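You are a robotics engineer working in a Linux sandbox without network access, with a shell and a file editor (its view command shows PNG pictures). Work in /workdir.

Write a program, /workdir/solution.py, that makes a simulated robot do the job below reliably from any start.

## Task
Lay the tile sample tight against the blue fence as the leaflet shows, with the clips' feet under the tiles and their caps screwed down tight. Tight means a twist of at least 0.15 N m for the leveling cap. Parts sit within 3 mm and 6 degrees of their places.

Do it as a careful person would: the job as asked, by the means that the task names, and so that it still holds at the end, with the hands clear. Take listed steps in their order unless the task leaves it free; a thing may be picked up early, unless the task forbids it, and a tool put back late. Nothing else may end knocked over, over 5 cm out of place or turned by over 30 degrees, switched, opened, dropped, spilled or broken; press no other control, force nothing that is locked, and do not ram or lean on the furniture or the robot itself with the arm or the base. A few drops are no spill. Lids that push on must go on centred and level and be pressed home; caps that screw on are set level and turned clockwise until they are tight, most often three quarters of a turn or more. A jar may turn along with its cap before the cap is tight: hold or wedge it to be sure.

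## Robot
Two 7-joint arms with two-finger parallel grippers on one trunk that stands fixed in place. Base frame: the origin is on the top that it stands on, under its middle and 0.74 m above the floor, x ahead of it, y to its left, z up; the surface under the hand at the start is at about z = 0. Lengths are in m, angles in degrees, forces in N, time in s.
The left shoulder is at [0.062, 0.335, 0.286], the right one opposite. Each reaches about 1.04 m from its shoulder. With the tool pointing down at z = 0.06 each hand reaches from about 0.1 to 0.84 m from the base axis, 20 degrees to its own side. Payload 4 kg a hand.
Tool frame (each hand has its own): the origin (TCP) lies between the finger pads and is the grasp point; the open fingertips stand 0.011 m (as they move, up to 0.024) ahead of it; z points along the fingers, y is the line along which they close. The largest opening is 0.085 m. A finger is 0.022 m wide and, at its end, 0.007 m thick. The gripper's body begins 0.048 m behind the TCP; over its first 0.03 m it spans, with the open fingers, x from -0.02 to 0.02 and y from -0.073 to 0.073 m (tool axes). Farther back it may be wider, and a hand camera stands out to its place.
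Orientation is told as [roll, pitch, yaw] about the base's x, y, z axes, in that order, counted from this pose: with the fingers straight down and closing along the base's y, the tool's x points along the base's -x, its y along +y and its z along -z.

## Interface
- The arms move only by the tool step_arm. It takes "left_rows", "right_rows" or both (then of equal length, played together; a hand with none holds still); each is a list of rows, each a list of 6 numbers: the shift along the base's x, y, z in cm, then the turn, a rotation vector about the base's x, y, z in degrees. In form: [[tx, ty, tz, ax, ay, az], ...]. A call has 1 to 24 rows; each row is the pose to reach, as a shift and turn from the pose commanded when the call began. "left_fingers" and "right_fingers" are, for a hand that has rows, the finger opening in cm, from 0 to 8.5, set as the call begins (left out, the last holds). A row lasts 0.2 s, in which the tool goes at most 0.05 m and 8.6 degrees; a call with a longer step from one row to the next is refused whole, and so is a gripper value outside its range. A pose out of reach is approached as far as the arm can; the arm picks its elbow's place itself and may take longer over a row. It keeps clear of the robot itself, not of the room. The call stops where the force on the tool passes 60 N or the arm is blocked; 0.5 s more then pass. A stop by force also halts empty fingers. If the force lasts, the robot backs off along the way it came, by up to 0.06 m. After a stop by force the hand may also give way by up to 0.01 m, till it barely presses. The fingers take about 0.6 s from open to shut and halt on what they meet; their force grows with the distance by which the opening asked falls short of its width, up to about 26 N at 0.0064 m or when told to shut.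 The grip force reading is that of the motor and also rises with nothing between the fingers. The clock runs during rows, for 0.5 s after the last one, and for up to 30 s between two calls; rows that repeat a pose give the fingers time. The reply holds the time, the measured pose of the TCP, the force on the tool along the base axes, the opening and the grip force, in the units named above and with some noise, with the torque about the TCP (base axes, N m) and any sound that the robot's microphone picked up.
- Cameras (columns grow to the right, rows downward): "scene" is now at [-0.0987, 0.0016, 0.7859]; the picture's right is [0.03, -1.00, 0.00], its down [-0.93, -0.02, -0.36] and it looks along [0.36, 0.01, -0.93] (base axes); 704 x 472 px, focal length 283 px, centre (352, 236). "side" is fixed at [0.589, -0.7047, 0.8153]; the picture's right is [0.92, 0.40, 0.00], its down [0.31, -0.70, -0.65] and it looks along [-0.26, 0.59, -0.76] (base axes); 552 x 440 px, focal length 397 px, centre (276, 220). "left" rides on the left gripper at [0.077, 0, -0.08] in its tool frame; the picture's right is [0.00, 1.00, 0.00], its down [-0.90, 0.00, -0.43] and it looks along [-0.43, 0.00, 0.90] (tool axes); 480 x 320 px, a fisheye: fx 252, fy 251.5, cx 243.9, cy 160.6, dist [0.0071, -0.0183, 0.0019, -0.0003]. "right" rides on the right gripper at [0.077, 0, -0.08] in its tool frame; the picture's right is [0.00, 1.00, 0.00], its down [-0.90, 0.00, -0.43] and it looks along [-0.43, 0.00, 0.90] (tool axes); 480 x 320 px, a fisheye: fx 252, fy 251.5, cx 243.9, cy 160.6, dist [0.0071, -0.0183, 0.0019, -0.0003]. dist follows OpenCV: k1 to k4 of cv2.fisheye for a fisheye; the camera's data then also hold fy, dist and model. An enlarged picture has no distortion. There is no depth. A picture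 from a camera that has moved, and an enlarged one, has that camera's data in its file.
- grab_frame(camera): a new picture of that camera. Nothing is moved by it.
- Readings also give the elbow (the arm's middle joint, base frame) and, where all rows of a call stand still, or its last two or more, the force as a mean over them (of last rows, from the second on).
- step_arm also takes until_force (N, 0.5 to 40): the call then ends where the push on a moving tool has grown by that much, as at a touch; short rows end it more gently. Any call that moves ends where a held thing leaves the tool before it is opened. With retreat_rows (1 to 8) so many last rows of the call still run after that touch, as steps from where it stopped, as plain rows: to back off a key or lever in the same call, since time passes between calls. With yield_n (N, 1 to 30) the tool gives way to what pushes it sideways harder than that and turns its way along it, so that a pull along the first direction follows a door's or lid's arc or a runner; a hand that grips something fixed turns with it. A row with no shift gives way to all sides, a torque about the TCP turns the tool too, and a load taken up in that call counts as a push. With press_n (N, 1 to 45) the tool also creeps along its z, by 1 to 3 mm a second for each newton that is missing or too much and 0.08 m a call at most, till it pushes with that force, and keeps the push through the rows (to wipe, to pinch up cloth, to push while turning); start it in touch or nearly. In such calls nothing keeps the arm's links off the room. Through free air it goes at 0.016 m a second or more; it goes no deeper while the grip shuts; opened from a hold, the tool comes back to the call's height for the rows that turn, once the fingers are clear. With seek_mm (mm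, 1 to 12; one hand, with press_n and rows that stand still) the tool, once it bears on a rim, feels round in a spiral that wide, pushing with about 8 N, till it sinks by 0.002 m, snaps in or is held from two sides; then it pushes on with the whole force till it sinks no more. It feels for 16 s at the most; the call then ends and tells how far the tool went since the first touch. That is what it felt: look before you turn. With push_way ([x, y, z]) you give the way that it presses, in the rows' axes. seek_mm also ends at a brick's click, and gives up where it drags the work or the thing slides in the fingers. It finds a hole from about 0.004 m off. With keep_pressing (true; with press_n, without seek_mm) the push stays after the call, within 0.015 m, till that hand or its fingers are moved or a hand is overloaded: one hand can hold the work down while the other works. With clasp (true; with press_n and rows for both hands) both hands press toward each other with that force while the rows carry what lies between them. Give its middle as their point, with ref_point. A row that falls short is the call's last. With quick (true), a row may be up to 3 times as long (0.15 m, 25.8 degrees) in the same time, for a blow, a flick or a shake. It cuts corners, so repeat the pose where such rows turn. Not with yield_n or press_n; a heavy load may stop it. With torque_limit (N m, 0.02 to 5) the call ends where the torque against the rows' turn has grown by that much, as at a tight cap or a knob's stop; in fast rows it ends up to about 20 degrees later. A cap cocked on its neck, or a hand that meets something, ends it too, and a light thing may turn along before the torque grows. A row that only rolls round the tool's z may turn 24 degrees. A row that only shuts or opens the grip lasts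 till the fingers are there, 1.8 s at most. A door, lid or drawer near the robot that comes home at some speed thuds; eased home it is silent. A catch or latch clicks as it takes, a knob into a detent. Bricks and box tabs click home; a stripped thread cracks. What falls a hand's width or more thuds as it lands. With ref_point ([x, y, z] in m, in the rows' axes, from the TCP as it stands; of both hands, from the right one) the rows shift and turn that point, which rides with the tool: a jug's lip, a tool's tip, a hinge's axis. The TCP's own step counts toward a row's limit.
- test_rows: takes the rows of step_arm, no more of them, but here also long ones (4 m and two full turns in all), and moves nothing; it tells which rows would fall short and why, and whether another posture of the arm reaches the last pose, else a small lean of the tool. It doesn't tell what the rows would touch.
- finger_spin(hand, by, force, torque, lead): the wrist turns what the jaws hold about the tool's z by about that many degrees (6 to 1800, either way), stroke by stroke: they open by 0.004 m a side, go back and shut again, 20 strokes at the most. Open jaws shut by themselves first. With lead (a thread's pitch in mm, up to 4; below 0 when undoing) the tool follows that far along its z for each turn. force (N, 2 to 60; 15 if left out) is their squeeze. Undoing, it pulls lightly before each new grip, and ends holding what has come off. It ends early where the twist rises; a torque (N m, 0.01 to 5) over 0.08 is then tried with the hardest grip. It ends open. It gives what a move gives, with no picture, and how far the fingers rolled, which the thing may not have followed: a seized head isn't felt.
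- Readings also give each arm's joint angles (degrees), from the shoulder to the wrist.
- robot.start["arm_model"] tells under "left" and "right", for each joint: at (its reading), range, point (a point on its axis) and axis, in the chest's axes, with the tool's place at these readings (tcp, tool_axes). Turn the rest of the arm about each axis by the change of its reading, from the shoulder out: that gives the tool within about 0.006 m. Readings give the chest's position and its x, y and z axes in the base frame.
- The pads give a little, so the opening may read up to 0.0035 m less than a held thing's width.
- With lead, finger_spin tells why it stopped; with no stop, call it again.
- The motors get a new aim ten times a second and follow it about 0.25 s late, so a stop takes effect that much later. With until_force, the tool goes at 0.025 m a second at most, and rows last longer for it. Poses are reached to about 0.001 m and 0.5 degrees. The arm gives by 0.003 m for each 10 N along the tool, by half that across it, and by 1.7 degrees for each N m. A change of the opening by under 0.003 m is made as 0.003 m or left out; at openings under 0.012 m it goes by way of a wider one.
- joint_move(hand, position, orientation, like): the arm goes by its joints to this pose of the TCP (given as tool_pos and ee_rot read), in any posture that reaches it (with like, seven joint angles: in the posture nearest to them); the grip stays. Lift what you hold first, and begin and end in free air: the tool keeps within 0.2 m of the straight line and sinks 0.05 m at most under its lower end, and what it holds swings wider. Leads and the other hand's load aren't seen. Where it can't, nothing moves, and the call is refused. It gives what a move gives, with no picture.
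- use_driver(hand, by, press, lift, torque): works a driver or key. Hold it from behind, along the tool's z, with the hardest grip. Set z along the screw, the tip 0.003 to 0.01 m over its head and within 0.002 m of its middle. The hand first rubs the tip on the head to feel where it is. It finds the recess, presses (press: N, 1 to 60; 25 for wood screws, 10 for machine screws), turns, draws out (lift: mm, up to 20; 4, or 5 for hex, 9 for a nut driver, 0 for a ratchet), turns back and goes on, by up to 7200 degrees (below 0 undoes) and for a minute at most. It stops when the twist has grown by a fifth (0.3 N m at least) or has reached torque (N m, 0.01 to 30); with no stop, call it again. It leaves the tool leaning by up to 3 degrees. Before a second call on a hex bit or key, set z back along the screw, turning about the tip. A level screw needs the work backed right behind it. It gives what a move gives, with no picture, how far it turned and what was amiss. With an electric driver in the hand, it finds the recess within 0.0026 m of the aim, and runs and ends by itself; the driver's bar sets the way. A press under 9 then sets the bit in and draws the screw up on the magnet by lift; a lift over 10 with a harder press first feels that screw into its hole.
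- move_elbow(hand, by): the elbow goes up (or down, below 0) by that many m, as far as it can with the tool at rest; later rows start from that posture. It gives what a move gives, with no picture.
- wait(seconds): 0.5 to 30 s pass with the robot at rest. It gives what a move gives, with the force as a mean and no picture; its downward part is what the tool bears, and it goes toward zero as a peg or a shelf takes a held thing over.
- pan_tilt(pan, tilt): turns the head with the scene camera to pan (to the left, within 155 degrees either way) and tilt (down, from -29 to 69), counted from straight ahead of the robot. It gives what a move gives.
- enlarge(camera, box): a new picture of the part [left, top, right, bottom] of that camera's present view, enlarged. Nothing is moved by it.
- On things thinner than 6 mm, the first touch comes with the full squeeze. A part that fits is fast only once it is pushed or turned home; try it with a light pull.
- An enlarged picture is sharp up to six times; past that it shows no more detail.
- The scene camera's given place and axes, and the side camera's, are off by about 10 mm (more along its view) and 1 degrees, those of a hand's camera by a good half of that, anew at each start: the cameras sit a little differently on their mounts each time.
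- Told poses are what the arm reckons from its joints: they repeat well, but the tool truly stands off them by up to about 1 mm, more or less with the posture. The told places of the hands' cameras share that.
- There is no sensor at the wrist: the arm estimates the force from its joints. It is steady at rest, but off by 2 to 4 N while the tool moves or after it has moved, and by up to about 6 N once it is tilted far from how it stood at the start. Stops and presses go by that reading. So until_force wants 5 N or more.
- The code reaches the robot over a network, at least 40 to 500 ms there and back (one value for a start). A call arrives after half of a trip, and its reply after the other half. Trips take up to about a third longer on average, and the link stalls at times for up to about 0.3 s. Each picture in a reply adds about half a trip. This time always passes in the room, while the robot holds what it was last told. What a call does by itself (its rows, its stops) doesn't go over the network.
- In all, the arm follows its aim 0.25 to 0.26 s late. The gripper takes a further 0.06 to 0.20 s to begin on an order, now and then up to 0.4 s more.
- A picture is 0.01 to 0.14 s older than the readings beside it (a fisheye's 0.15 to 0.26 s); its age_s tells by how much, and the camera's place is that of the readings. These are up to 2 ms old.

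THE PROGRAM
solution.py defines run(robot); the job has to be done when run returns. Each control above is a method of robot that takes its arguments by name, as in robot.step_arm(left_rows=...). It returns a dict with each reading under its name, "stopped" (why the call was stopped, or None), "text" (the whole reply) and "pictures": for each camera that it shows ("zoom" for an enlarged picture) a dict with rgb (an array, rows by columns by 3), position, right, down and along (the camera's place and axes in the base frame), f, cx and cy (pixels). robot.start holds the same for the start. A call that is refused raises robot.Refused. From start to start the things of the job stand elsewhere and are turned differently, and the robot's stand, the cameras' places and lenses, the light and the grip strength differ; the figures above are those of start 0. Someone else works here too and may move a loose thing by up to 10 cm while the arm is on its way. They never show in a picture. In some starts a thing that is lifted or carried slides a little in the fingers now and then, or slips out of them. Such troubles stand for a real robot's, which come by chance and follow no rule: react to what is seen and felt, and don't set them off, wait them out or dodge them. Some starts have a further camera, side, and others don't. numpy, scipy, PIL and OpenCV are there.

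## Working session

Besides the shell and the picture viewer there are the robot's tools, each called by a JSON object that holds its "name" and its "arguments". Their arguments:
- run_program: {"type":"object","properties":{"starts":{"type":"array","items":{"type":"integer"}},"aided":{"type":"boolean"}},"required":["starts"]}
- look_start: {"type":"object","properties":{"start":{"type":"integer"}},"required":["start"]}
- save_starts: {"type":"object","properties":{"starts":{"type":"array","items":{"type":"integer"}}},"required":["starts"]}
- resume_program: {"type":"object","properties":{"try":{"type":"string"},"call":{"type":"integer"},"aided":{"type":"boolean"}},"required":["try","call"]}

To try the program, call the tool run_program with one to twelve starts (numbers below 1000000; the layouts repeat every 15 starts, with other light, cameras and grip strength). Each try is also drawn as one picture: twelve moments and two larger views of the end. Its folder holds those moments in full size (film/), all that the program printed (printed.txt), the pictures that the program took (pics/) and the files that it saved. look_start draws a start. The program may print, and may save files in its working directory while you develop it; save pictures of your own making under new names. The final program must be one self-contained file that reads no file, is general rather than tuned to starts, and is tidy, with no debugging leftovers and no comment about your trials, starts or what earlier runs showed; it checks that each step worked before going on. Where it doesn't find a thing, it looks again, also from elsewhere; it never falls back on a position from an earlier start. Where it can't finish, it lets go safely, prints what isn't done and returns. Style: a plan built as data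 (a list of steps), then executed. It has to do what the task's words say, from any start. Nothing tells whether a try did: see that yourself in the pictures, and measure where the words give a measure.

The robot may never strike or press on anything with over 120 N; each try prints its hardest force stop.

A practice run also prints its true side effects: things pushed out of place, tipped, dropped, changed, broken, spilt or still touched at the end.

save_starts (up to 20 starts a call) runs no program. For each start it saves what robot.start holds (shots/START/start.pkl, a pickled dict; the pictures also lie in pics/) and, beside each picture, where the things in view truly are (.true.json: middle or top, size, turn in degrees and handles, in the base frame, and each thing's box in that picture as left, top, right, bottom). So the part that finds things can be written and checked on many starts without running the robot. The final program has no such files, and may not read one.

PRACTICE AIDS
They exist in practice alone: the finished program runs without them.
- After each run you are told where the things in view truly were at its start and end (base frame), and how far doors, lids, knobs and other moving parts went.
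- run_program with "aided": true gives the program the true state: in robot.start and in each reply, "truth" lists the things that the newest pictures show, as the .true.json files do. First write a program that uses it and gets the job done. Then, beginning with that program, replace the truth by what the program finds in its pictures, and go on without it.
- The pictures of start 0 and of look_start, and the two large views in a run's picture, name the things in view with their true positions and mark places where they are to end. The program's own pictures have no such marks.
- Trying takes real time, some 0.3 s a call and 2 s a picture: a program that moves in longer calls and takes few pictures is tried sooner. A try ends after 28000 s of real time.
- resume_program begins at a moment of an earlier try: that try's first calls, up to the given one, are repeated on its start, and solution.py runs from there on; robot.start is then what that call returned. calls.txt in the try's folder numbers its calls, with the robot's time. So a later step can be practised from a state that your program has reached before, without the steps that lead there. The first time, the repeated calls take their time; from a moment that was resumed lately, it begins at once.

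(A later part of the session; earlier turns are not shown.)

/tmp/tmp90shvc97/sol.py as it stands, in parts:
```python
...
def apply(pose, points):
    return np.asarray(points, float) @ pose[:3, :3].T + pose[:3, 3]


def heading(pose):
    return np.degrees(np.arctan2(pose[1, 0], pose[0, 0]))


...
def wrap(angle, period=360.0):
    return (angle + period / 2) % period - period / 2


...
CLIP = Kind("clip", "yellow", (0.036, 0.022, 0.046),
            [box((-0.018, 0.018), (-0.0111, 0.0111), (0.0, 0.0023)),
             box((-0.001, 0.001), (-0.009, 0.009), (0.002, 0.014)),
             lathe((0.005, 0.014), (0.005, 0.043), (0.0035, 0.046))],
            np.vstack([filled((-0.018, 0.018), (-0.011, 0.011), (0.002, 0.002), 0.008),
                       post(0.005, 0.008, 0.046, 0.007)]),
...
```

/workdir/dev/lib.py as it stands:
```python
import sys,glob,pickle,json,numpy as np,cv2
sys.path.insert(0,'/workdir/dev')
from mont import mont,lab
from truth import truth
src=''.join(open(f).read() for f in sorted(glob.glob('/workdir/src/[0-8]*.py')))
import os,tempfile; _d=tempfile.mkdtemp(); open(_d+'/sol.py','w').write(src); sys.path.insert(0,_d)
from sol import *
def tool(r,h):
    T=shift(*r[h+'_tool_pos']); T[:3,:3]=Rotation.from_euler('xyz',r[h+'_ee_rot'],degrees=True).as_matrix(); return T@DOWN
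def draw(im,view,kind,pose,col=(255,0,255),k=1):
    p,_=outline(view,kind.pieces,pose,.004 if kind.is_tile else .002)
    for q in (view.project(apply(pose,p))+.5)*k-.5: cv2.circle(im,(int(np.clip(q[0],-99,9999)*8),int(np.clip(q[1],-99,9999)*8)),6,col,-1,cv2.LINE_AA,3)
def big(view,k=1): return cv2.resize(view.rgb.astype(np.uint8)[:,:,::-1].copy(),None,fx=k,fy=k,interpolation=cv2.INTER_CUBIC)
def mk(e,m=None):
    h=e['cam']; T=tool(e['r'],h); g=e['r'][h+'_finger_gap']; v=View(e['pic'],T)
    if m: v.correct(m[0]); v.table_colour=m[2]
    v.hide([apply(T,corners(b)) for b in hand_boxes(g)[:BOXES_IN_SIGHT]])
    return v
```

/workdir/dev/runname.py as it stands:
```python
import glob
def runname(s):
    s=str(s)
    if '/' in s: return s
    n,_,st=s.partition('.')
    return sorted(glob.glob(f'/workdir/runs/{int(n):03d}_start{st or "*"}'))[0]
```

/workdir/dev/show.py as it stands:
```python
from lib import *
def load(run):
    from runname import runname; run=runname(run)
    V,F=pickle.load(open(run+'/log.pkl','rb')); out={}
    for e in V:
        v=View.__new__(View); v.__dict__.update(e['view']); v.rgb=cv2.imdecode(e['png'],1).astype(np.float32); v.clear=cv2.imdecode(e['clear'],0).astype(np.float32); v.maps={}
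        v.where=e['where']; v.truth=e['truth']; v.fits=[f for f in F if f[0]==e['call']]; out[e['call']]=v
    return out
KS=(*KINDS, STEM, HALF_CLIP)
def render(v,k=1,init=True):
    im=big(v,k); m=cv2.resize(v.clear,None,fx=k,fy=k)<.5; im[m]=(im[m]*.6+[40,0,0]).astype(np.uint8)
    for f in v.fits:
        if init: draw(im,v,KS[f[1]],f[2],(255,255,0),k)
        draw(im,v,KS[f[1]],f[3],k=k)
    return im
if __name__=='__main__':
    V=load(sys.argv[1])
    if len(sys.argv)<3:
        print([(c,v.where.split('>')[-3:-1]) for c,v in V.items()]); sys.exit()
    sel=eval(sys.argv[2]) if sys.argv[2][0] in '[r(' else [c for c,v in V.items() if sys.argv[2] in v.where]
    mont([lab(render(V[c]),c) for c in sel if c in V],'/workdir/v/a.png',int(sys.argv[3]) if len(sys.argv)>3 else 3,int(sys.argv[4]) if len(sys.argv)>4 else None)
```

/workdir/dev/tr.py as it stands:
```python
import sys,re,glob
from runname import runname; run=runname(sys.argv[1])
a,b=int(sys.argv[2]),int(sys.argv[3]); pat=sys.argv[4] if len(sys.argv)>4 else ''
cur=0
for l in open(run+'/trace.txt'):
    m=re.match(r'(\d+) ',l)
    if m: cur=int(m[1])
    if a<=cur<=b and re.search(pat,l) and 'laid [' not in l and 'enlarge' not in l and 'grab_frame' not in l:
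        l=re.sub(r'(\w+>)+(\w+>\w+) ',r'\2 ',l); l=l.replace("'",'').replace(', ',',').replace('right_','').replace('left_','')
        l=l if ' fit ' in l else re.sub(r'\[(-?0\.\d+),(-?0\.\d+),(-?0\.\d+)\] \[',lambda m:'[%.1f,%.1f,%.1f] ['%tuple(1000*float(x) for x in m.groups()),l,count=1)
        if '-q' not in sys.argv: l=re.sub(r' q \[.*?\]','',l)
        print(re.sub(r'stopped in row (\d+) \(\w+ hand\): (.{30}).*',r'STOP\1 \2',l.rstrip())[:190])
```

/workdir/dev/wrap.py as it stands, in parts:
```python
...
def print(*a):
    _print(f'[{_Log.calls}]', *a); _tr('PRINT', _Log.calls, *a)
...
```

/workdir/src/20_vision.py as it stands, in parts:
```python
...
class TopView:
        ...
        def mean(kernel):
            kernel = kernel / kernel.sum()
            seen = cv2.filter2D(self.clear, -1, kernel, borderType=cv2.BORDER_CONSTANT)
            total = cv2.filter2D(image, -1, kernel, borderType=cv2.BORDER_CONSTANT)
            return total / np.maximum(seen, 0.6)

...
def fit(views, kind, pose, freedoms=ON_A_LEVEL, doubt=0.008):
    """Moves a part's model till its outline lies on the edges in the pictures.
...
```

```bash
cd /workdir && python3 dev/tr.py 33.11 241 270 | cut -c1-200; echo; python3 dev/tr.py 33.10 198 212 | cut -c1-200;  python3 dev/tr.py 33.10 362 374 | cut -c1-200
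```

```text
241 357s R note_drifting>wait_till 0 {seconds: 2.805000000000007} [311.8,-248.5,109.8] [-0.2,0.0,-100.0] F [2.8,-1.5,-1.9] Tz 0.14 g 0.0699
    fit clip agree 0.74 sight 1.00 moved [-0.2,5.3,0.0] [0.0,-0.0,0.2] err [0.3,-0.9,0.1] yaw -0.2 tilt 81.0/98
EXAMINED 242 clip [316.0,-227.0,20.0] [(cl,[0.317,-0.235,0.008],99)] [] truth ([0.317,-0.234,0.008],98)
244 360s R travel>follow 3 {fingers: 2.97} [317.0,-208.4,109.6] [0.1,-8.2,-89.4] F [0.7,-1.1,0.0] Tz 0.15 g 0.03
TAKE 244 right (cl,[0.316,-0.21,0.008],99) lean 8 slant 107 width 0.0097 opening 0.030 direct False
245 361s R take>follow 5 {fingers: 2.97} [315.8,-208.6,52.6] [0.0,-8.1,-89.1] F [1.3,0.1,-1.1] Tz -0.05 g 0.03
246 376s R take>wait_till 0 {seconds: 14.199999999999989} [315.9,-208.7,52.9] [0.0,-8.1,-89.1] F [1.4,0.1,-1.1] Tz -0.05 g 0.03
    fit clip agree 0.84 sight 1.00 moved [0.7,5.5,0.0] [0.0,0.0,-0.3] err [0.2,0.2,0.1] yaw -0.5 tilt 81.0/98
248 377s R glide>follow 2  [317.5,-202.8,53.1] [0.0,-8.1,-89.6] F [0.1,0.8,-0.1] Tz 0.03 g 0.03
249 379s R lower>bear 7 {until_force: 6.0} [317.1,-203.4,27.1] [-0.1,-8.1,-89.5] F [-0.3,-0.5,-0.1] Tz 0.1 g 0.03
250 381s R take>fingers 1 {fingers: 0} [317.1,-203.4,27.2] [0.0,-8.1,-89.6] F [-0.1,-0.5,0.2] Tz 0.11 g 0.0097
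251 382s R glide>follow 5  [317.1,-203.2,104.4] [0.1,-8.0,-89.5] F [2.1,-2.4,-0.5] Tz -0.11 g 0.0 STOP5 the held thing left the tool; 
PRINT 251 Setback in "slide a clip under the first row": the clip slipped out of the fingers.
===== recover call 251 t 382 real 368
252 383s R let_go>fingers 1 {fingers: 1.0} [317.2,-203.2,104.5] [0.0,-8.1,-89.6] F [2.0,-0.8,-0.8] Tz -0.2 g 0.01
254 385s R travel>follow 6 {fingers: 7.0} [298.0,-236.1,190.1] [0.0,0.1,-119.8] F [1.8,0.4,-1.0] Tz -0.01 g 0.0699
257 387s R travel>follow 4 {fingers: 7.0} [300.2,-221.1,110.1] [0.1,-0.1,-100.3] F [0.5,0.6,-2.1] Tz 0.12 g 0.0699
    fit clip agree 0.75 sight 1.00 moved [-0.7,-5.6,0.0] [0.0,-0.0,-5.0] err [-0.3,-1.3,0.1] yaw -0.0 tilt 81.0/98
    fit clip agree 0.75 sight 1.00 moved [-3.2,-6.2,0.0] [0.0,-0.0,-20.0] err [-0.3,-1.3,0.1] yaw -0.0 tilt 81.0/98
    fit clip agree 0.75 sight 1.00 moved [-5.0,-7.8,0.0] [0.0,-0.0,-35.0] err [-0.3,-1.3,0.1] yaw 0.0 tilt 81.0/98
    fit clip agree 0.13 sight 1.00 moved [-0.4,3.8,0.0] [0.0,0.0,21.3] err [5.5,12.3,0.1] yaw 71.3 tilt 81.0/98
    fit clip agree 0.13 sight 1.00 moved [-0.2,2.0,0.0] [-0.0,-0.0,7.7] err [5.8,12.8,0.1] yaw 72.7 tilt 81.0/98
    fit clip agree 0.13 sight 1.00 moved [0.7,0.2,0.0] [-0.0,0.0,-6.6] err [5.9,13.0,0.1] yaw 73.4 tilt 81.0/98
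    fit clip agree 0.17 sight 1.00 moved [3.5,4.2,-0.0] [0.0,0.0,-0.8] err [6.9,18.3,0.1] yaw -85.8 tilt 81.0/98
    fit clip agree 0.17 sight 1.00 moved [2.6,3.3,0.0] [-0.0,-0.0,-15.6] err [6.4,18.3,0.1] yaw -85.6 tilt 81.0/98
    fit clip agree 0.05 sight 1.00 moved [1.1,-0.3,0.0] [0.0,0.0,-1.9] err [5.1,15.8,0.1] yaw -56.9 tilt 81.0/98
    fit clip agree 0.10 sight 1.00 moved [5.0,-2.4,0.0] [-0.0,0.0,-6.2] err [8.6,14.9,0.1] yaw -46.2 tilt 81.0/98
    fit clip agree 0.11 sight 1.00 moved [5.5,-3.5,-0.0] [-0.0,0.0,-20.4] err [8.2,14.7,0.1] yaw -45.4 tilt 81.0/98
    fit clip agree 0.08 sight 1.00 moved [-1.1,4.4,0.0] [-0.0,-0.0,7.9] err [0.6,23.1,0.1] yaw -2.1 tilt 81.0/98
    fit clip agree 0.07 sight 1.00 moved [2.4,4.0,0.0] [-0.0,0.0,-2.1] err [2.8,22.9,0.1] yaw 2.9 tilt 81.0/98
    fit clip agree 0.11 sight 1.00 moved [-2.5,1.6,0.0] [0.0,0.0,7.3] err [-3.2,20.4,0.1] yaw 27.3 tilt 81.0/98
    fit clip agree 0.10 sight 1.00 moved [-4.6,-2.1,0.0] [0.0,0.0,11.0] err [-6.5,16.1,0.1] yaw 46.0 tilt 81.0/98
    fit clip agree 0.12 sight 1.00 moved [-4.1,-1.2,0.0] [-0.0,-0.0,-2.6] err [-6.7,15.9,0.1] yaw 47.4 tilt 81.0/98
    fit clip agree 0.17 sight 1.00 moved [-0.5,3.2,0.0] [0.0,0.0,22.1] err [-3.3,19.1,0.1] yaw 87.1 tilt 81.0/98
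    fit clip agree 0.16 sight 1.00 moved [-1.1,4.1,0.0] [-0.0,0.0,6.6] err [-3.7,19.0,0.1] yaw 86.6 tilt 81.0/98
    fit clip agree 0.17 sight 1.00 moved [1.4,5.0,0.0] [-0.0,-0.0,-7.0] err [-3.2,19.1,0.1] yaw 88.0 tilt 81.0/98
    fit clip agree 0.11 sight 1.00 moved [2.0,3.1,0.0] [-0.0,0.0,-8.7] err [-4.0,15.5,0.1] yaw -78.7 tilt 81.0/98
    fit clip agree 0.08 sight 1.00 moved [2.5,3.6,0.0] [0.0,0.0,-17.1] err [-3.9,13.9,0.1] yaw -72.1 tilt 81.0/98
    fit clip agree 0.74 sight 1.00 moved [5.6,-9.2,0.0] [0.0,-0.0,39.9] err [-0.3,-1.3,0.1] yaw -0.1 tilt 81.0/98
    fit clip agree 0.74 sight 1.00 moved [4.2,-7.2,0.0] [-0.0,-0.0,24.9] err [-0.3,-1.3,0.1] yaw -0.1 tilt 81.0/98
    fit clip agree 0.74 sight 1.00 moved [1.9,-6.0,0.0] [-0.0,-0.0,10.0] err [-0.3,-1.3,0.1] yaw -0.0 tilt 81.0/98
    fit clip agree 0.18 sight 1.00 moved [3.4,3.6,0.0] [-0.0,-0.0,4.4] err [10.8,18.9,2.9] yaw 9.4 tilt 72.0/98
    fit clip agree 0.16 sight 1.00 moved [5.1,1.9,0.0] [-0.0,-0.0,-10.3] err [11.1,18.6,2.9] yaw 9.7 tilt 72.0/98
    fit clip agree 0.19 sight 1.00 moved [6.8,1.4,0.0] [-0.0,0.0,-25.7] err [11.1,18.7,2.9] yaw 9.3 tilt 72.0/98
    fit clip agree 0.08 sight 1.00 moved [2.9,-3.7,0.0] [0.0,0.0,-0.7] err [6.0,14.0,2.9] yaw 49.3 tilt 72.0/98
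    fit clip agree 0.11 sight 1.00 moved [-2.2,0.4,-0.0] [0.0,-0.0,14.5] err [0.1,18.6,2.9] yaw 79.5 tilt 72.0/98
    fit clip agree 0.09 sight 1.00 moved [-2.8,-5.7,0.0] [-0.0,-0.0,2.3] err [-1.3,13.0,2.9] yaw 82.3 tilt 72.0/98
    fit clip agree 0.09 sight 1.00 moved [2.3,2.4,0.0] [0.0,-0.0,4.9] err [2.9,21.1,2.9] yaw -80.1 tilt 72.0/98
    fit clip agree 0.07 sight 1.00 moved [-1.4,-3.3,-0.0] [0.0,0.0,3.2] err [-1.7,15.4,2.9] yaw -66.8 tilt 72.0/98
    fit clip agree 0.13 sight 1.00 moved [-1.0,-4.7,0.0] [-0.0,-0.0,-11.7] err [-2.3,13.6,2.9] yaw -66.7 tilt 72.0/98
    fit clip agree 0.06 sight 1.00 moved [-1.9,-2.4,0.0] [0.0,-0.0,-9.3] err [-4.6,16.0,2.9] yaw -49.3 tilt 72.0/98
    fit clip agree 0.19 sight 1.00 moved [-3.4,2.8,0.0] [-0.0,-0.0,13.8] err [-7.8,20.8,2.9] yaw -11.2 tilt 72.0/98
    fit clip agree 0.21 sight 1.00 moved [-1.7,3.7,0.0] [-0.0,0.0,-1.1] err [-7.8,20.8,2.9] yaw -11.1 tilt 72.0/98
    fit clip agree 0.20 sight 1.00 moved [-0.2,5.4,0.0] [-0.0,-0.0,-15.8] err [-7.7,20.7,2.9] yaw -10.8 tilt 72.0/98
    fit clip agree 0.11 sight 1.00 moved [1.6,4.2,0.0] [0.0,0.0,-15.3] err [-6.7,17.3,2.9] yaw 4.7 tilt 72.0/98
    fit clip agree 0.08 sight 1.00 moved [1.3,-1.3,0.0] [0.0,-0.0,4.3] err [-6.9,9.2,2.9] yaw 39.3 tilt 72.0/98
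    fit clip agree 0.16 sight 1.00 moved [7.0,-7.7,-0.0] [-0.0,-0.0,20.8] err [-0.2,0.2,2.9] yaw 70.8 tilt 72.0/98
    fit clip agree 0.18 sight 1.00 moved [5.4,-5.7,0.0] [-0.0,-0.0,7.1] err [0.1,-0.0,2.9] yaw 72.1 tilt 72.0/98
    fit clip agree 0.29 sight 1.00 moved [3.1,2.7,0.0] [-0.0,0.0,9.5] err [0.6,7.0,2.9] yaw 89.5 tilt 72.0/98
    fit clip agree 0.40 sight 1.00 moved [-1.5,3.9,0.0] [-0.0,0.0,1.1] err [-0.9,7.9,2.9] yaw -83.9 tilt 72.0/98
    fit clip agree 0.39 sight 1.00 moved [-4.6,3.3,0.0] [-0.0,0.0,-13.9] err [-0.9,7.9,2.9] yaw -83.9 tilt 72.0/98
    fit clip agree 0.16 sight 1.00 moved [-6.0,-5.5,0.0] [0.0,-0.0,-15.6] err [0.2,0.7,2.9] yaw -70.6 tilt 72.0/98
    fit clip agree 0.23 sight 1.00 moved [3.3,11.3,-0.0] [-0.0,-0.0,30.2] err [11.0,19.7,2.9] yaw -9.8 tilt 72.0/98
    fit clip agree 0.13 sight 1.00 moved [0.9,3.0,0.0] [-0.0,-0.0,7.9] err [9.4,13.8,2.9] yaw -17.1 tilt 72.0/98
    fit clip agree 0.18 sight 1.00 moved [2.8,5.3,0.0] [-0.0,0.0,18.8] err [11.0,18.6,2.9] yaw 8.8 tilt 72.0/98
259 392s R note_drifting>wait_till 0 {seconds: 2.798999999999978} [300.1,-221.0,109.9] [0.2,-0.1,-100.4] F [0.4,0.7,-2.1] Tz 0.13 g 0.0699
    fit clip agree 0.77 sight 1.00 moved [0.6,6.1,0.0] [0.0,-0.0,-0.0] err [0.3,-1.2,0.1] yaw -0.0 tilt 81.0/98
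EXAMINED 260 clip [304.0,-199.0,20.0] [(cl,[0.303,-0.202,0.008],99)] [] truth ([0.303,-0.201,0.008],98)
262 394s R travel>follow 3 {fingers: 2.97} [306.1,-170.8,109.2] [0.0,-8.0,-94.8] F [-0.3,0.0,-0.9] Tz 0.08 g 0.03
TAKE 262 right (cl,[0.306,-0.173,0.008],99) lean 8 slant 107 width 0.0097 opening 0.030 direct False
263 396s R take>follow 5 {fingers: 2.97} [306.1,-171.6,52.6] [-0.2,-8.0,-94.9] F [-0.5,-1.5,-1.1] Tz 0.13 g 0.03
264 411s R take>wait_till 0 {seconds: 14.299999999999955} [306.2,-171.5,52.8] [-0.1,-8.0,-94.9] F [-0.5,-1.5,-1.1] Tz 0.13 g 0.03
    fit clip agree 0.96 sight 1.00 moved [-0.3,2.1,0.0] [0.0,-0.0,0.3] err [0.5,0.7,0.1] yaw 0.3 tilt 81.0/98
266 412s R glide>follow 2  [306.7,-168.2,52.9] [-0.1,-8.0,-94.9] F [0.6,-0.5,-1.1] Tz 0.11 g 0.03
267 414s R lower>bear 7 {until_force: 6.0} [307.0,-168.4,27.1] [-0.2,-8.0,-94.9] F [2.4,-0.3,-0.4] Tz 0.11 g 0.03
268 415s R take>fingers 1 {fingers: 0} [306.8,-168.6,27.0] [-0.2,-8.0,-94.9] F [2.7,-0.5,0.0] Tz 0.11 g 0.0097
269 417s R glide>follow 5  [306.8,-168.3,106.6] [-0.2,-8.0,-95.0] F [1.6,-0.8,0.1] Tz -0.09 g 0.0097

198 291s R note_drifting>wait_till 0 {seconds: 2.77800000000002} [397.5,-613.4,340.4] [0.1,0.1,50.1] F [0.4,-0.2,1.5] Tz -0.12 g 0.0699
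    fit clip agree 0.77 sight 0.97 moved [2.7,-3.7,0.0] [-0.0,0.0,-0.2] err [-0.4,0.3,0.1] yaw 0.5 tilt 81.0/98
EXAMINED 199 clip [258.0,27.0,20.0] [(cl,[0.259,0.027,0.008],99)] [] truth ([0.259,0.027,0.008],98)
201 297s L park>follow 23  [396.9,613.1,340.5] [0.2,-0.1,-49.9] F [0.3,-1.9,-0.1] Tz 0.02 g 0.0699
202 300s L park>mend_posture 0 {hand: left,by: 0.2} [397.2,613.2,340.2] [0.2,-0.1,-50.0] F [0.1,-0.4,0.4] Tz -0.09 g 0.0699
204 306s R travel>follow 24 {fingers: 2.97} [368.9,-262.1,314.3] [13.3,-5.3,127.9] F [0.9,0.1,-0.6] Tz -0.13 g 0.0304
205 311s R travel>follow 24 {fingers: 2.97} [230.9,0.4,97.8] [-0.3,-38.4,-82.8] F [1.9,0.6,3.2] Tz -0.21 g 0.03
206 313s R travel>follow 5 {fingers: 2.97} [261.5,24.1,109.5] [0.1,-39.9,-55.7] F [0.6,-1.5,2.4] Tz -0.02 g 0.03
TAKE 206 right (cl,[0.273,0.007,0.008],99) lean 40 slant 59 width 0.0097 opening 0.030 direct False
207 315s R take>follow 5 {fingers: 2.97} [261.4,23.9,53.2] [0.1,-40.0,-55.2] F [1.1,-1.3,1.7] Tz -0.06 g 0.03
    fit clip agree 0.79 sight 0.97 moved [-11.5,15.0,0.0] [-0.0,0.0,11.8] err [-0.4,0.2,0.1] yaw 0.3 tilt 81.0/98
PRINT 208 Setback in "slide a clip under the first row": the clip is no longer where it was.
===== recover call 208 t 315 real 301
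209 316s R let_go>fingers 1 {fingers: 4.0} [261.5,23.8,53.4] [0.1,-39.9,-55.3] F [1.1,-1.3,1.8] Tz -0.06 g 0.0403
210 317s R glide>follow 4  [261.6,24.0,95.9] [0.1,-39.9,-55.3] F [1.5,0.2,1.6] Tz -0.17 g 0.0399
212 320s R travel>follow 10 {fingers: 7.0} [267.7,-31.4,190.2] [-0.1,0.0,-100.1] F [0.5,0.4,-1.1] Tz -0.18 g 0.0703
363 567s R travel>follow 11 {fingers: 2.97} [125.7,82.6,108.2] [0.1,-0.4,-136.4] F [2.2,0.1,1.6] Tz -0.09 g 0.0296
TAKE 363 right (cl,[0.127,0.083,0.009],99) lean 0 slant 99 width 0.0097 opening 0.030 direct False
364 568s R take>follow 5 {fingers: 2.97} [126.4,81.6,52.3] [-0.2,-0.2,-136.6] F [1.1,-0.6,-0.1] Tz -0.09 g 0.0296
    fit clip agree 0.91 sight 1.00 moved [0.8,0.8,0.0] [0.0,0.0,0.8] err [0.8,-0.6,1.1] yaw 0.3 tilt 80.6/98
366 570s R glide>follow 2  [127.3,82.6,53.2] [0.0,0.1,-135.7] F [0.5,1.8,0.3] Tz -0.04 g 0.0296
367 572s R lower>bear 7 {until_force: 6.0} [127.2,82.7,26.5] [0.0,0.1,-135.7] F [1.7,0.4,1.5] Tz -0.08 g 0.0296
368 573s R take>fingers 1 {fingers: 0} [127.2,82.6,26.3] [0.0,0.1,-135.7] F [1.8,0.4,1.8] Tz -0.09 g 0.0095
369 574s R glide>follow 5  [127.3,82.6,104.4] [0.0,0.1,-135.7] F [0.7,1.4,-0.8] Tz -0.06 g 0.0095
371 577s R travel>follow 12  [230.4,174.7,105.2] [0.1,0.3,170.8] F [0.7,0.3,0.1] Tz -0.15 g 0.0 STOP8 the held thing left the tool; 
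PRINT 371 Setback in "slide a clip under the cream tile": the clip slipped out of the fingers.
===== recover call 371 t 577 real 558
372 578s R let_go>fingers 1 {fingers: 1.0} [230.7,174.9,105.2] [0.2,0.3,170.9] F [-0.1,1.2,0.9] Tz -0.12 g 0.0099
374 581s R travel>follow 9 {fingers: 7.0} [202.2,149.7,190.4] [-0.2,0.1,-140.1] F [1.6,-1.1,0.6] Tz -0.07 g 0.0703
```

```bash
cd /workdir && cat > dev/spin.py <<'EOF'
from show import *
import glob
rows=[]
for run in sorted(glob.glob('runs/03[0-9]_start*')+glob.glob('runs/029_start*')):
    r=run.split('/')[1]; r=f"{int(r[:3])}.{r.split('start')[1]}"
    try: V=load(r)
    except Exception as e: continue
    for c,v in V.items():
        if 'carry' not in v.where or not v.fits or KS[v.fits[0][1]] is not CLIP: continue
        f=v.fits[0]; pose=f[2]; fr=f[6][0].copy()
        T=[t for t in v.truth or [] if t['name']=='leveling clip']
        m=apply(pose,CLIP.middle); t=min(T,key=lambda t:np.linalg.norm(t['centre']-m))
        if t['tilt']>5: continue
        out=[]
        for s in (1,2.5,4,8):
            g=fr.copy(); g[4]*=s
            q=fit([v],CLIP,pose,g,doubt=.0036 if s<8 else .006); out.append((wrap(heading(q.pose)-t['yaw']-90,180),q.agreement,*((apply(q.pose,CLIP.middle)-t['centre'])[:2]*1000)))
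        rows.append(np.ravel(out)); print(r,c,f"true spin {wrap(t['yaw']+90-heading(pose),180):5.1f} |",' | '.join(f'{a:5.1f} {b:.2f} {x:4.1f} {y:4.1f}' for a,b,x,y in out))
print(np.sqrt((np.array(rows)**2).mean(0)).round(2))
EOF
python3 dev/spin.py
```

```text
29.12 142 true spin  -0.1 |   0.0 0.93 -0.1 -0.6 |  -0.0 0.93 -0.1 -0.6 |  -0.0 0.93 -0.1 -0.6 |  -0.0 0.93 -0.1 -0.6
29.12 164 true spin  -0.2 |  -0.1 0.98 -1.0  0.4 |  -0.7 0.98 -1.1  0.3 |  -0.7 0.98 -1.0  0.3 |  -0.7 0.98 -1.0  0.3
29.12 252 true spin  -0.0 |  -0.5 0.91 -0.1  0.0 |  -0.6 0.91 -0.1  0.0 |  -0.6 0.91 -0.1  0.0 |  -0.6 0.91 -0.1  0.0
29.12 267 true spin   0.9 |  -1.0 1.00 -0.6  0.1 |  -1.1 1.00 -0.6  0.1 |  -1.1 1.00 -0.6  0.1 |  -1.1 1.00 -0.6  0.1
29.12 294 true spin  -0.1 |  -1.0 0.87 -0.1  0.7 |  -1.2 0.89 -0.1  0.7 |  -1.3 0.89 -0.1  0.7 |  -1.3 0.89 -0.1  0.7
29.2 143 true spin  -0.0 |  -0.0 0.95  0.4  0.2 |  -0.1 0.98  0.4  0.2 |  -0.1 0.98  0.4  0.2 |  -0.1 0.98  0.4  0.2
29.2 198 true spin   0.0 |  -0.2 0.95  0.3 -0.2 |  -0.3 0.95  0.3 -0.1 |  -0.4 0.95  0.3 -0.1 |  -0.4 0.95  0.3 -0.1
29.2 253 true spin   0.3 |  -0.3 0.90  0.5  0.0 |  -0.3 0.90  0.5  0.0 |  -0.3 0.90  0.5  0.0 |  -0.3 0.90  0.5  0.0
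29.2 280 true spin  -0.7 |   0.5 0.98  0.2  1.2 |   0.4 0.98  0.2  1.2 |   0.4 0.98  0.2  1.2 |   0.4 0.98  0.2  1.2
29.3 178 true spin   9.8 |  -5.9 0.81 -0.0  0.6 |  -2.5 0.93 -0.2  0.0 |  -1.7 0.95 -0.3 -0.1 |  -1.3 0.95 -0.3 -0.2
29.3 202 true spin  -0.2 |   0.0 0.98 -0.7 -0.4 |  -0.2 0.98 -0.7 -0.4 |  -0.2 0.98 -0.7 -0.4 |  -0.2 0.98 -0.7 -0.4
29.3 263 true spin  -0.2 |  -0.2 0.91 -0.5  0.5 |  -1.2 0.91 -0.5  0.3 |  -1.2 0.91 -0.5  0.3 |  -1.2 0.91 -0.5  0.3
29.3 320 true spin  -0.1 |  -0.1 0.90 -0.6  0.3 |  -0.2 0.90 -0.6  0.3 |  -0.2 0.90 -0.6  0.3 |  -0.2 0.90 -0.6  0.3
29.5 140 true spin  -1.2 |   0.6 1.00 -0.2 -0.2 |   0.1 1.00 -0.2 -0.1 |   0.0 1.00 -0.2 -0.1 |  -0.0 1.00 -0.3 -0.1
29.5 163 true spin   0.9 |  -0.4 0.98  1.1  0.7 |  -0.2 0.95  1.1  0.8 |  -0.2 0.98  1.1  0.8 |  -0.2 0.98  1.1  0.8
29.5 223 true spin  -6.7 |   3.0 0.98 -0.7 -0.2 |   0.9 1.00 -0.7  0.0 |   0.7 1.00 -0.7  0.1 |   0.6 1.00 -0.7  0.1
29.5 248 true spin   0.1 |   0.1 0.88 -0.2  0.9 |   0.2 0.88 -0.2  0.8 |   0.2 0.88 -0.2  0.8 |   0.2 0.88 -0.2  0.8
29.6 144 true spin  -0.2 |   0.2 1.00  0.2 -0.6 |   0.3 1.00  0.2 -0.6 |   0.3 1.00  0.2 -0.6 |   0.3 1.00  0.2 -0.6
29.6 167 true spin  -0.1 |  -0.2 1.00 -0.2 -0.1 |  -0.3 1.00 -0.1 -0.1 |  -0.4 1.00 -0.1 -0.1 |  -0.4 1.00 -0.1 -0.1
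29.6 222 true spin  -0.0 |   0.5 0.89  0.6  0.9 |   0.6 0.89  0.6  0.9 |   0.6 0.89  0.6  0.9 |   0.6 0.89  0.6  0.9
29.6 250 true spin  -0.0 |   1.0 0.93 -0.1  1.3 |   1.4 0.93 -0.2  1.3 |   1.6 0.93 -0.2  1.3 |   1.7 0.93 -0.2  1.3
30.1 137 true spin   0.0 |  -0.3 0.95 -0.8 -0.6 |  -0.5 0.95 -0.8 -0.6 |  -0.5 0.95 -0.8 -0.6 |  -0.5 0.95 -0.8 -0.6
30.1 160 true spin  -0.1 |  -0.3 0.90 -1.0 -0.5 |  -0.6 0.93 -1.0 -0.4 |  -0.7 0.91 -1.0 -0.4 |  -0.7 0.93 -1.0 -0.4
30.1 215 true spin   0.8 |  -0.6 0.88  0.8 -0.2 |  -0.5 0.88  0.8 -0.2 |  -0.5 0.88  0.8 -0.2 |  -0.5 0.88  0.8 -0.2
30.1 231 true spin   0.6 |  -0.8 0.96  0.0 -0.1 |  -0.9 0.96  0.0 -0.1 |  -0.9 0.96  0.0 -0.1 |  -0.9 0.96  0.0 -0.1
30.1 254 true spin  -0.0 |   0.9 0.90 -0.7 -0.5 |   1.1 0.90 -0.7 -0.5 |   1.2 0.90 -0.7 -0.5 |   1.2 0.90 -0.7 -0.5
30.1 458 true spin   0.1 |   0.1 1.00 -0.3 -0.5 |   0.1 1.00 -0.3 -0.4 |   0.1 1.00 -0.3 -0.4 |   0.1 1.00 -0.3 -0.4
30.12 140 true spin  -0.2 |  -0.3 0.98 -0.6 -0.3 |  -0.6 0.95 -0.6 -0.2 |  -0.6 0.95 -0.6 -0.2 |  -0.7 0.95 -0.6 -0.2
30.12 162 true spin  -0.2 |  -0.2 0.93  0.1  0.1 |  -0.5 0.93  0.1  0.1 |  -0.8 0.93  0.1  0.1 |  -0.9 0.93  0.1  0.1
30.12 300 true spin  -0.4 |   0.1 0.90 -0.1 -0.3 |   0.1 0.90 -0.1 -0.3 |   0.0 0.90 -0.1 -0.3 |   0.0 0.90 -0.1 -0.3
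30.12 324 true spin   0.0 |  -0.0 0.90 -0.0 -0.1 |  -0.0 0.90 -0.0 -0.1 |  -0.0 0.90 -0.0 -0.1 |   0.0 0.90 -0.0 -0.1
30.7 139 true spin   0.2 |  -0.2 0.89 -0.6  0.0 |  -0.2 0.89 -0.6  0.0 |  -0.2 0.89 -0.6  0.0 |  -0.2 0.89 -0.6  0.0
30.7 163 true spin  -0.3 |   0.3 0.93 -0.2  0.5 |   0.3 0.93 -0.2  0.5 |   0.3 0.93 -0.2  0.5 |   0.3 0.93 -0.2  0.5
30.7 219 true spin   0.7 |  -0.7 0.90 -0.2 -0.0 |  -0.6 0.90 -0.2 -0.0 |  -0.6 0.90 -0.2 -0.0 |  -0.7 0.94 -0.2 -0.0
30.7 241 true spin   0.1 |  -0.2 1.00 -0.1  0.1 |  -0.2 1.00 -0.1  0.1 |  -0.2 0.98 -0.1  0.1 |  -0.2 1.00 -0.1  0.1
30.8 140 true spin  18.8 |  -9.1 0.63 -0.2  1.4 |  -3.5 0.93 -0.1  0.6 |  -2.4 0.93 -0.1  0.4 |  -1.8 0.93 -0.1  0.3
30.8 167 true spin   0.1 |  -0.0 0.93  0.2  0.8 |  -0.0 0.93  0.2  0.8 |  -0.0 0.93  0.2  0.8 |  -0.0 0.93  0.2  0.8
30.8 221 true spin  -7.0 |   2.6 0.93 -0.5 -0.1 |   0.8 0.94 -0.6  0.0 |   0.5 0.94 -0.6  0.1 |   0.2 0.96 -0.6  0.1
30.8 250 true spin  -4.2 |   1.9 1.00 -0.9 -0.3 |   0.5 1.00 -0.8 -0.2 |   0.4 0.98 -0.8 -0.2 |   0.4 0.98 -0.7 -0.2
30.8 266 true spin   0.2 |  -0.1 0.90  0.4 -0.3 |  -0.1 0.90  0.4 -0.3 |  -0.1 0.90  0.4 -0.3 |  -0.1 0.90  0.4 -0.3
30.8 289 true spin   0.0 |  -0.6 0.98  0.1  0.1 |  -0.8 0.98  0.1  0.1 |  -0.8 0.98  0.1  0.1 |  -0.8 0.98  0.1  0.1
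30.9 139 true spin  -0.0 |  -0.3 0.98 -0.9  0.2 |  -0.5 0.98 -0.9  0.2 |  -0.5 0.98 -0.9  0.2 |  -0.5 0.98 -0.9  0.2
30.9 185 true spin  -0.0 |  -0.2 1.00 -0.7 -0.1 |  -0.3 1.00 -0.7 -0.2 |  -0.4 1.00 -0.7 -0.2 |  -0.4 1.00 -0.7 -0.2
30.9 209 true spin   0.2 |  -0.5 1.00 -0.6  0.1 |  -0.6 1.00 -0.6  0.1 |  -0.6 1.00 -0.6  0.1 |  -0.6 1.00 -0.6  0.1
30.9 265 true spin   0.2 |   1.0 0.91 -0.7  0.2 |   1.5 0.91 -0.7  0.2 |   1.5 0.91 -0.7  0.2 |   1.5 0.91 -0.7  0.2
30.9 287 true spin  21.2 |  -8.3 0.62 -0.7  1.2 |  -2.3 0.92 -0.5  0.2 |  -0.8 0.92 -0.4 -0.2 |  -0.3 0.88 -0.3 -0.3
32.13 217 true spin   0.0 |  -0.5 1.00 -0.3  0.6 |  -0.7 1.00 -0.3  0.6 |  -0.8 1.00 -0.3  0.6 |  -0.8 1.00 -0.3  0.6
32.13 459 true spin   0.0 |  -0.2 0.89  0.9 -0.2 |  -0.3 0.89  0.9 -0.2 |  -0.3 0.89  0.9 -0.2 |  -0.3 0.89  0.9 -0.2
32.13 601 true spin  -0.1 |   0.1 0.93 -0.6 -0.4 |   0.1 0.93 -0.6 -0.4 |   0.1 0.91 -0.6 -0.4 |   0.1 0.91 -0.6 -0.4
32.13 655 true spin   0.1 |  -0.4 0.88  0.2  0.4 |  -0.5 0.88  0.2  0.5 |  -0.5 0.88  0.2  0.5 |  -0.5 0.88  0.2  0.5
32.13 681 true spin   0.3 |  -0.5 0.86 -0.8  1.0 |  -0.7 0.86 -0.8  1.0 |  -0.7 0.86 -0.8  1.0 |  -0.7 0.86 -0.8  1.0
32.14 158 true spin  -0.2 |   0.1 1.00 -0.7 -0.5 |   0.1 1.00 -0.7 -0.5 |   0.1 1.00 -0.7 -0.5 |   0.1 1.00 -0.7 -0.5
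32.14 278 true spin   0.2 |   0.1 1.00 -0.0 -0.4 |   0.5 0.96  0.1 -0.5 |   0.4 0.96  0.0 -0.5 |   0.6 1.00 -0.0 -0.4
32.14 303 true spin  -0.3 |   0.5 1.00 -0.6  0.4 |   0.7 1.00 -0.6  0.4 |   0.6 1.00 -0.6  0.5 |   0.8 1.00 -0.6  0.4
32.14 358 true spin   0.1 |  -0.1 0.87 -0.3  0.2 |  -0.1 0.87 -0.3  0.2 |  -0.1 0.87 -0.3  0.2 |   0.1 0.89 -0.4  0.1
32.14 380 true spin  -0.1 |   0.4 1.00 -0.5 -0.5 |   0.5 1.00 -0.5 -0.5 |   0.5 1.00 -0.5 -0.5 |   0.5 1.00 -0.5 -0.5
33.0 169 true spin  -1.8 |   0.7 1.00 -0.2 -0.7 |   0.0 1.00 -0.0 -0.7 |  -0.1 1.00 -0.0 -0.7 |  -0.2 1.00  0.0 -0.7
33.0 196 true spin   0.0 |  -0.1 0.89 -1.1 -0.4 |  -0.1 0.89 -1.1 -0.4 |  -0.1 0.89 -1.1 -0.4 |  -0.1 0.89 -1.1 -0.4
33.0 220 true spin   0.3 |  -0.1 0.89 -0.2 -0.3 |  -0.1 0.89 -0.2 -0.3 |  -0.1 0.89 -0.2 -0.3 |  -0.1 0.89 -0.2 -0.3
33.0 277 true spin  -1.0 |   0.4 0.98 -0.2 -0.1 |   0.2 0.98 -0.2 -0.1 |   0.1 0.98 -0.2 -0.1 |   0.1 0.98 -0.2 -0.0
33.0 448 true spin   0.0 |   0.2 0.95 -0.9 -0.7 |   0.4 0.95 -0.9 -0.7 |   0.4 0.95 -0.9 -0.7 |   0.5 0.95 -0.9 -0.7
33.10 166 true spin   1.1 |  -1.0 0.91  0.2  0.3 |  -1.0 0.91  0.2  0.3 |  -1.0 0.91  0.2  0.3 |  -0.9 0.91  0.2  0.3
33.10 276 true spin  23.9 | -20.6 0.25 -0.8 -1.8 |  -2.8 0.77  0.1 -1.0 |  -1.4 0.86  0.2 -1.0 |  -0.3 0.86  0.2 -0.9
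33.10 491 true spin  -0.1 |   0.1 1.00 -0.2 -0.3 |   0.1 1.00 -0.2 -0.3 |   0.1 1.00 -0.2 -0.3 |   0.1 1.00 -0.2 -0.3
33.10 532 true spin   0.8 |  -0.1 0.86 -0.3 -1.6 |   0.3 0.89 -0.3 -1.5 |   0.4 0.89 -0.3 -1.5 |   0.4 0.89 -0.3 -1.5
33.10 554 true spin  -0.1 |  -0.6 0.89 -0.7 -2.0 |  -1.6 0.92 -0.6 -1.9 |  -1.7 0.92 -0.6 -1.9 |  -1.7 0.92 -0.6 -1.9
33.11 164 true spin   0.4 |   0.1 1.00 -0.6  0.0 |   0.1 1.00 -0.6  0.0 |   0.1 1.00 -0.6  0.0 |   0.1 1.00 -0.6  0.0
33.11 186 true spin   7.0 |  -2.6 0.85  0.6  0.5 |  -0.4 0.89  0.7  0.8 |  -0.0 0.87  0.7  0.9 |   0.1 0.87  0.7  0.9
33.11 216 true spin   4.0 |  -0.5 0.87  1.5 -0.3 |  -0.2 0.88  1.5 -0.2 |   0.5 0.88  1.6 -0.1 |   0.7 0.87  1.6 -0.0
33.11 450 true spin  -0.2 |   0.0 0.98 -1.0 -0.8 |  -0.3 0.98 -0.8 -0.7 |  -0.3 0.98 -0.9 -0.7 |  -0.1 0.98 -1.0 -0.7
33.11 505 true spin  -0.2 |  -0.1 0.98  0.3 -0.3 |  -0.3 0.98  0.3 -0.3 |  -0.3 0.98  0.3 -0.2 |  -0.3 0.98  0.3 -0.2
33.11 530 true spin   0.1 |   0.1 0.93 -0.5  0.9 |   0.2 0.93 -0.5  0.9 |   0.2 0.93 -0.5  0.9 |   0.2 0.93 -0.5  0.9
33.11 546 true spin  11.1 |  -4.2 0.93 -0.3  0.8 |  -1.6 1.00 -0.3  0.3 |  -1.0 1.00 -0.3  0.2 |  -0.5 1.00 -0.3  0.1
33.11 576 true spin   4.9 |  -2.3 0.98 -0.4  0.1 |  -0.7 1.00 -0.6 -0.2 |  -0.5 1.00 -0.6 -0.2 |  -0.5 1.00 -0.6 -0.2
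33.11 591 true spin   7.1 |  -2.5 0.98  0.1  0.2 |  -0.5 1.00  0.1 -0.1 |  -0.2 1.00  0.1 -0.2 |  -0.1 1.00  0.1 -0.2
33.13 203 true spin  -0.0 |  -0.3 0.86  0.3  0.3 |  -0.4 0.86  0.3  0.3 |  -0.5 0.86  0.3  0.3 |  -0.5 0.86  0.3  0.3
33.13 317 true spin   0.8 |  -0.4 1.00 -0.4  0.2 |  -0.1 1.00 -0.4  0.2 |  -0.1 1.00 -0.4  0.2 |  -0.1 1.00 -0.4  0.2
33.13 398 true spin  -0.1 |   0.1 1.00  0.7 -0.7 |   0.1 1.00  0.7 -0.7 |   0.2 1.00  0.7 -0.7 |   0.2 1.00  0.7 -0.7
33.13 423 true spin  -0.2 |   0.4 1.00 -0.4  0.4 |   0.5 1.00 -0.5  0.4 |   0.5 1.00 -0.5  0.4 |   0.6 1.00 -0.5  0.4
33.13 450 true spin   0.1 |  -0.2 0.88 -1.2  0.3 |  -0.4 0.88 -1.2  0.3 |  -0.5 0.84 -1.2  0.3 |  -0.5 0.84 -1.2  0.3
33.4 136 true spin  -0.0 |  -0.1 1.00 -0.3  0.4 |  -0.1 1.00 -0.3  0.4 |  -0.1 1.00 -0.3  0.4 |  -0.1 1.00 -0.3  0.4
33.4 159 true spin   0.0 |   0.0 0.94 -0.8  0.2 |   0.3 0.98 -0.8  0.1 |   0.3 0.98 -0.8  0.1 |   0.3 0.98 -0.8  0.1
33.4 216 true spin  -0.2 |  -0.0 1.00 -0.5 -0.4 |  -0.1 1.00 -0.5 -0.4 |  -0.1 1.00 -0.5 -0.4 |  -0.1 1.00 -0.5 -0.4
33.4 320 true spin  -0.3 |   0.2 0.89 -0.0 -0.1 |   0.2 0.89 -0.0 -0.1 |   0.1 0.89 -0.0 -0.1 |   0.1 0.89 -0.0 -0.1
[2.84 0.93 0.57 0.61 0.84 0.95 0.56 0.54 0.67 0.94 0.56 0.54 0.63 0.95
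 0.57 0.53]
```

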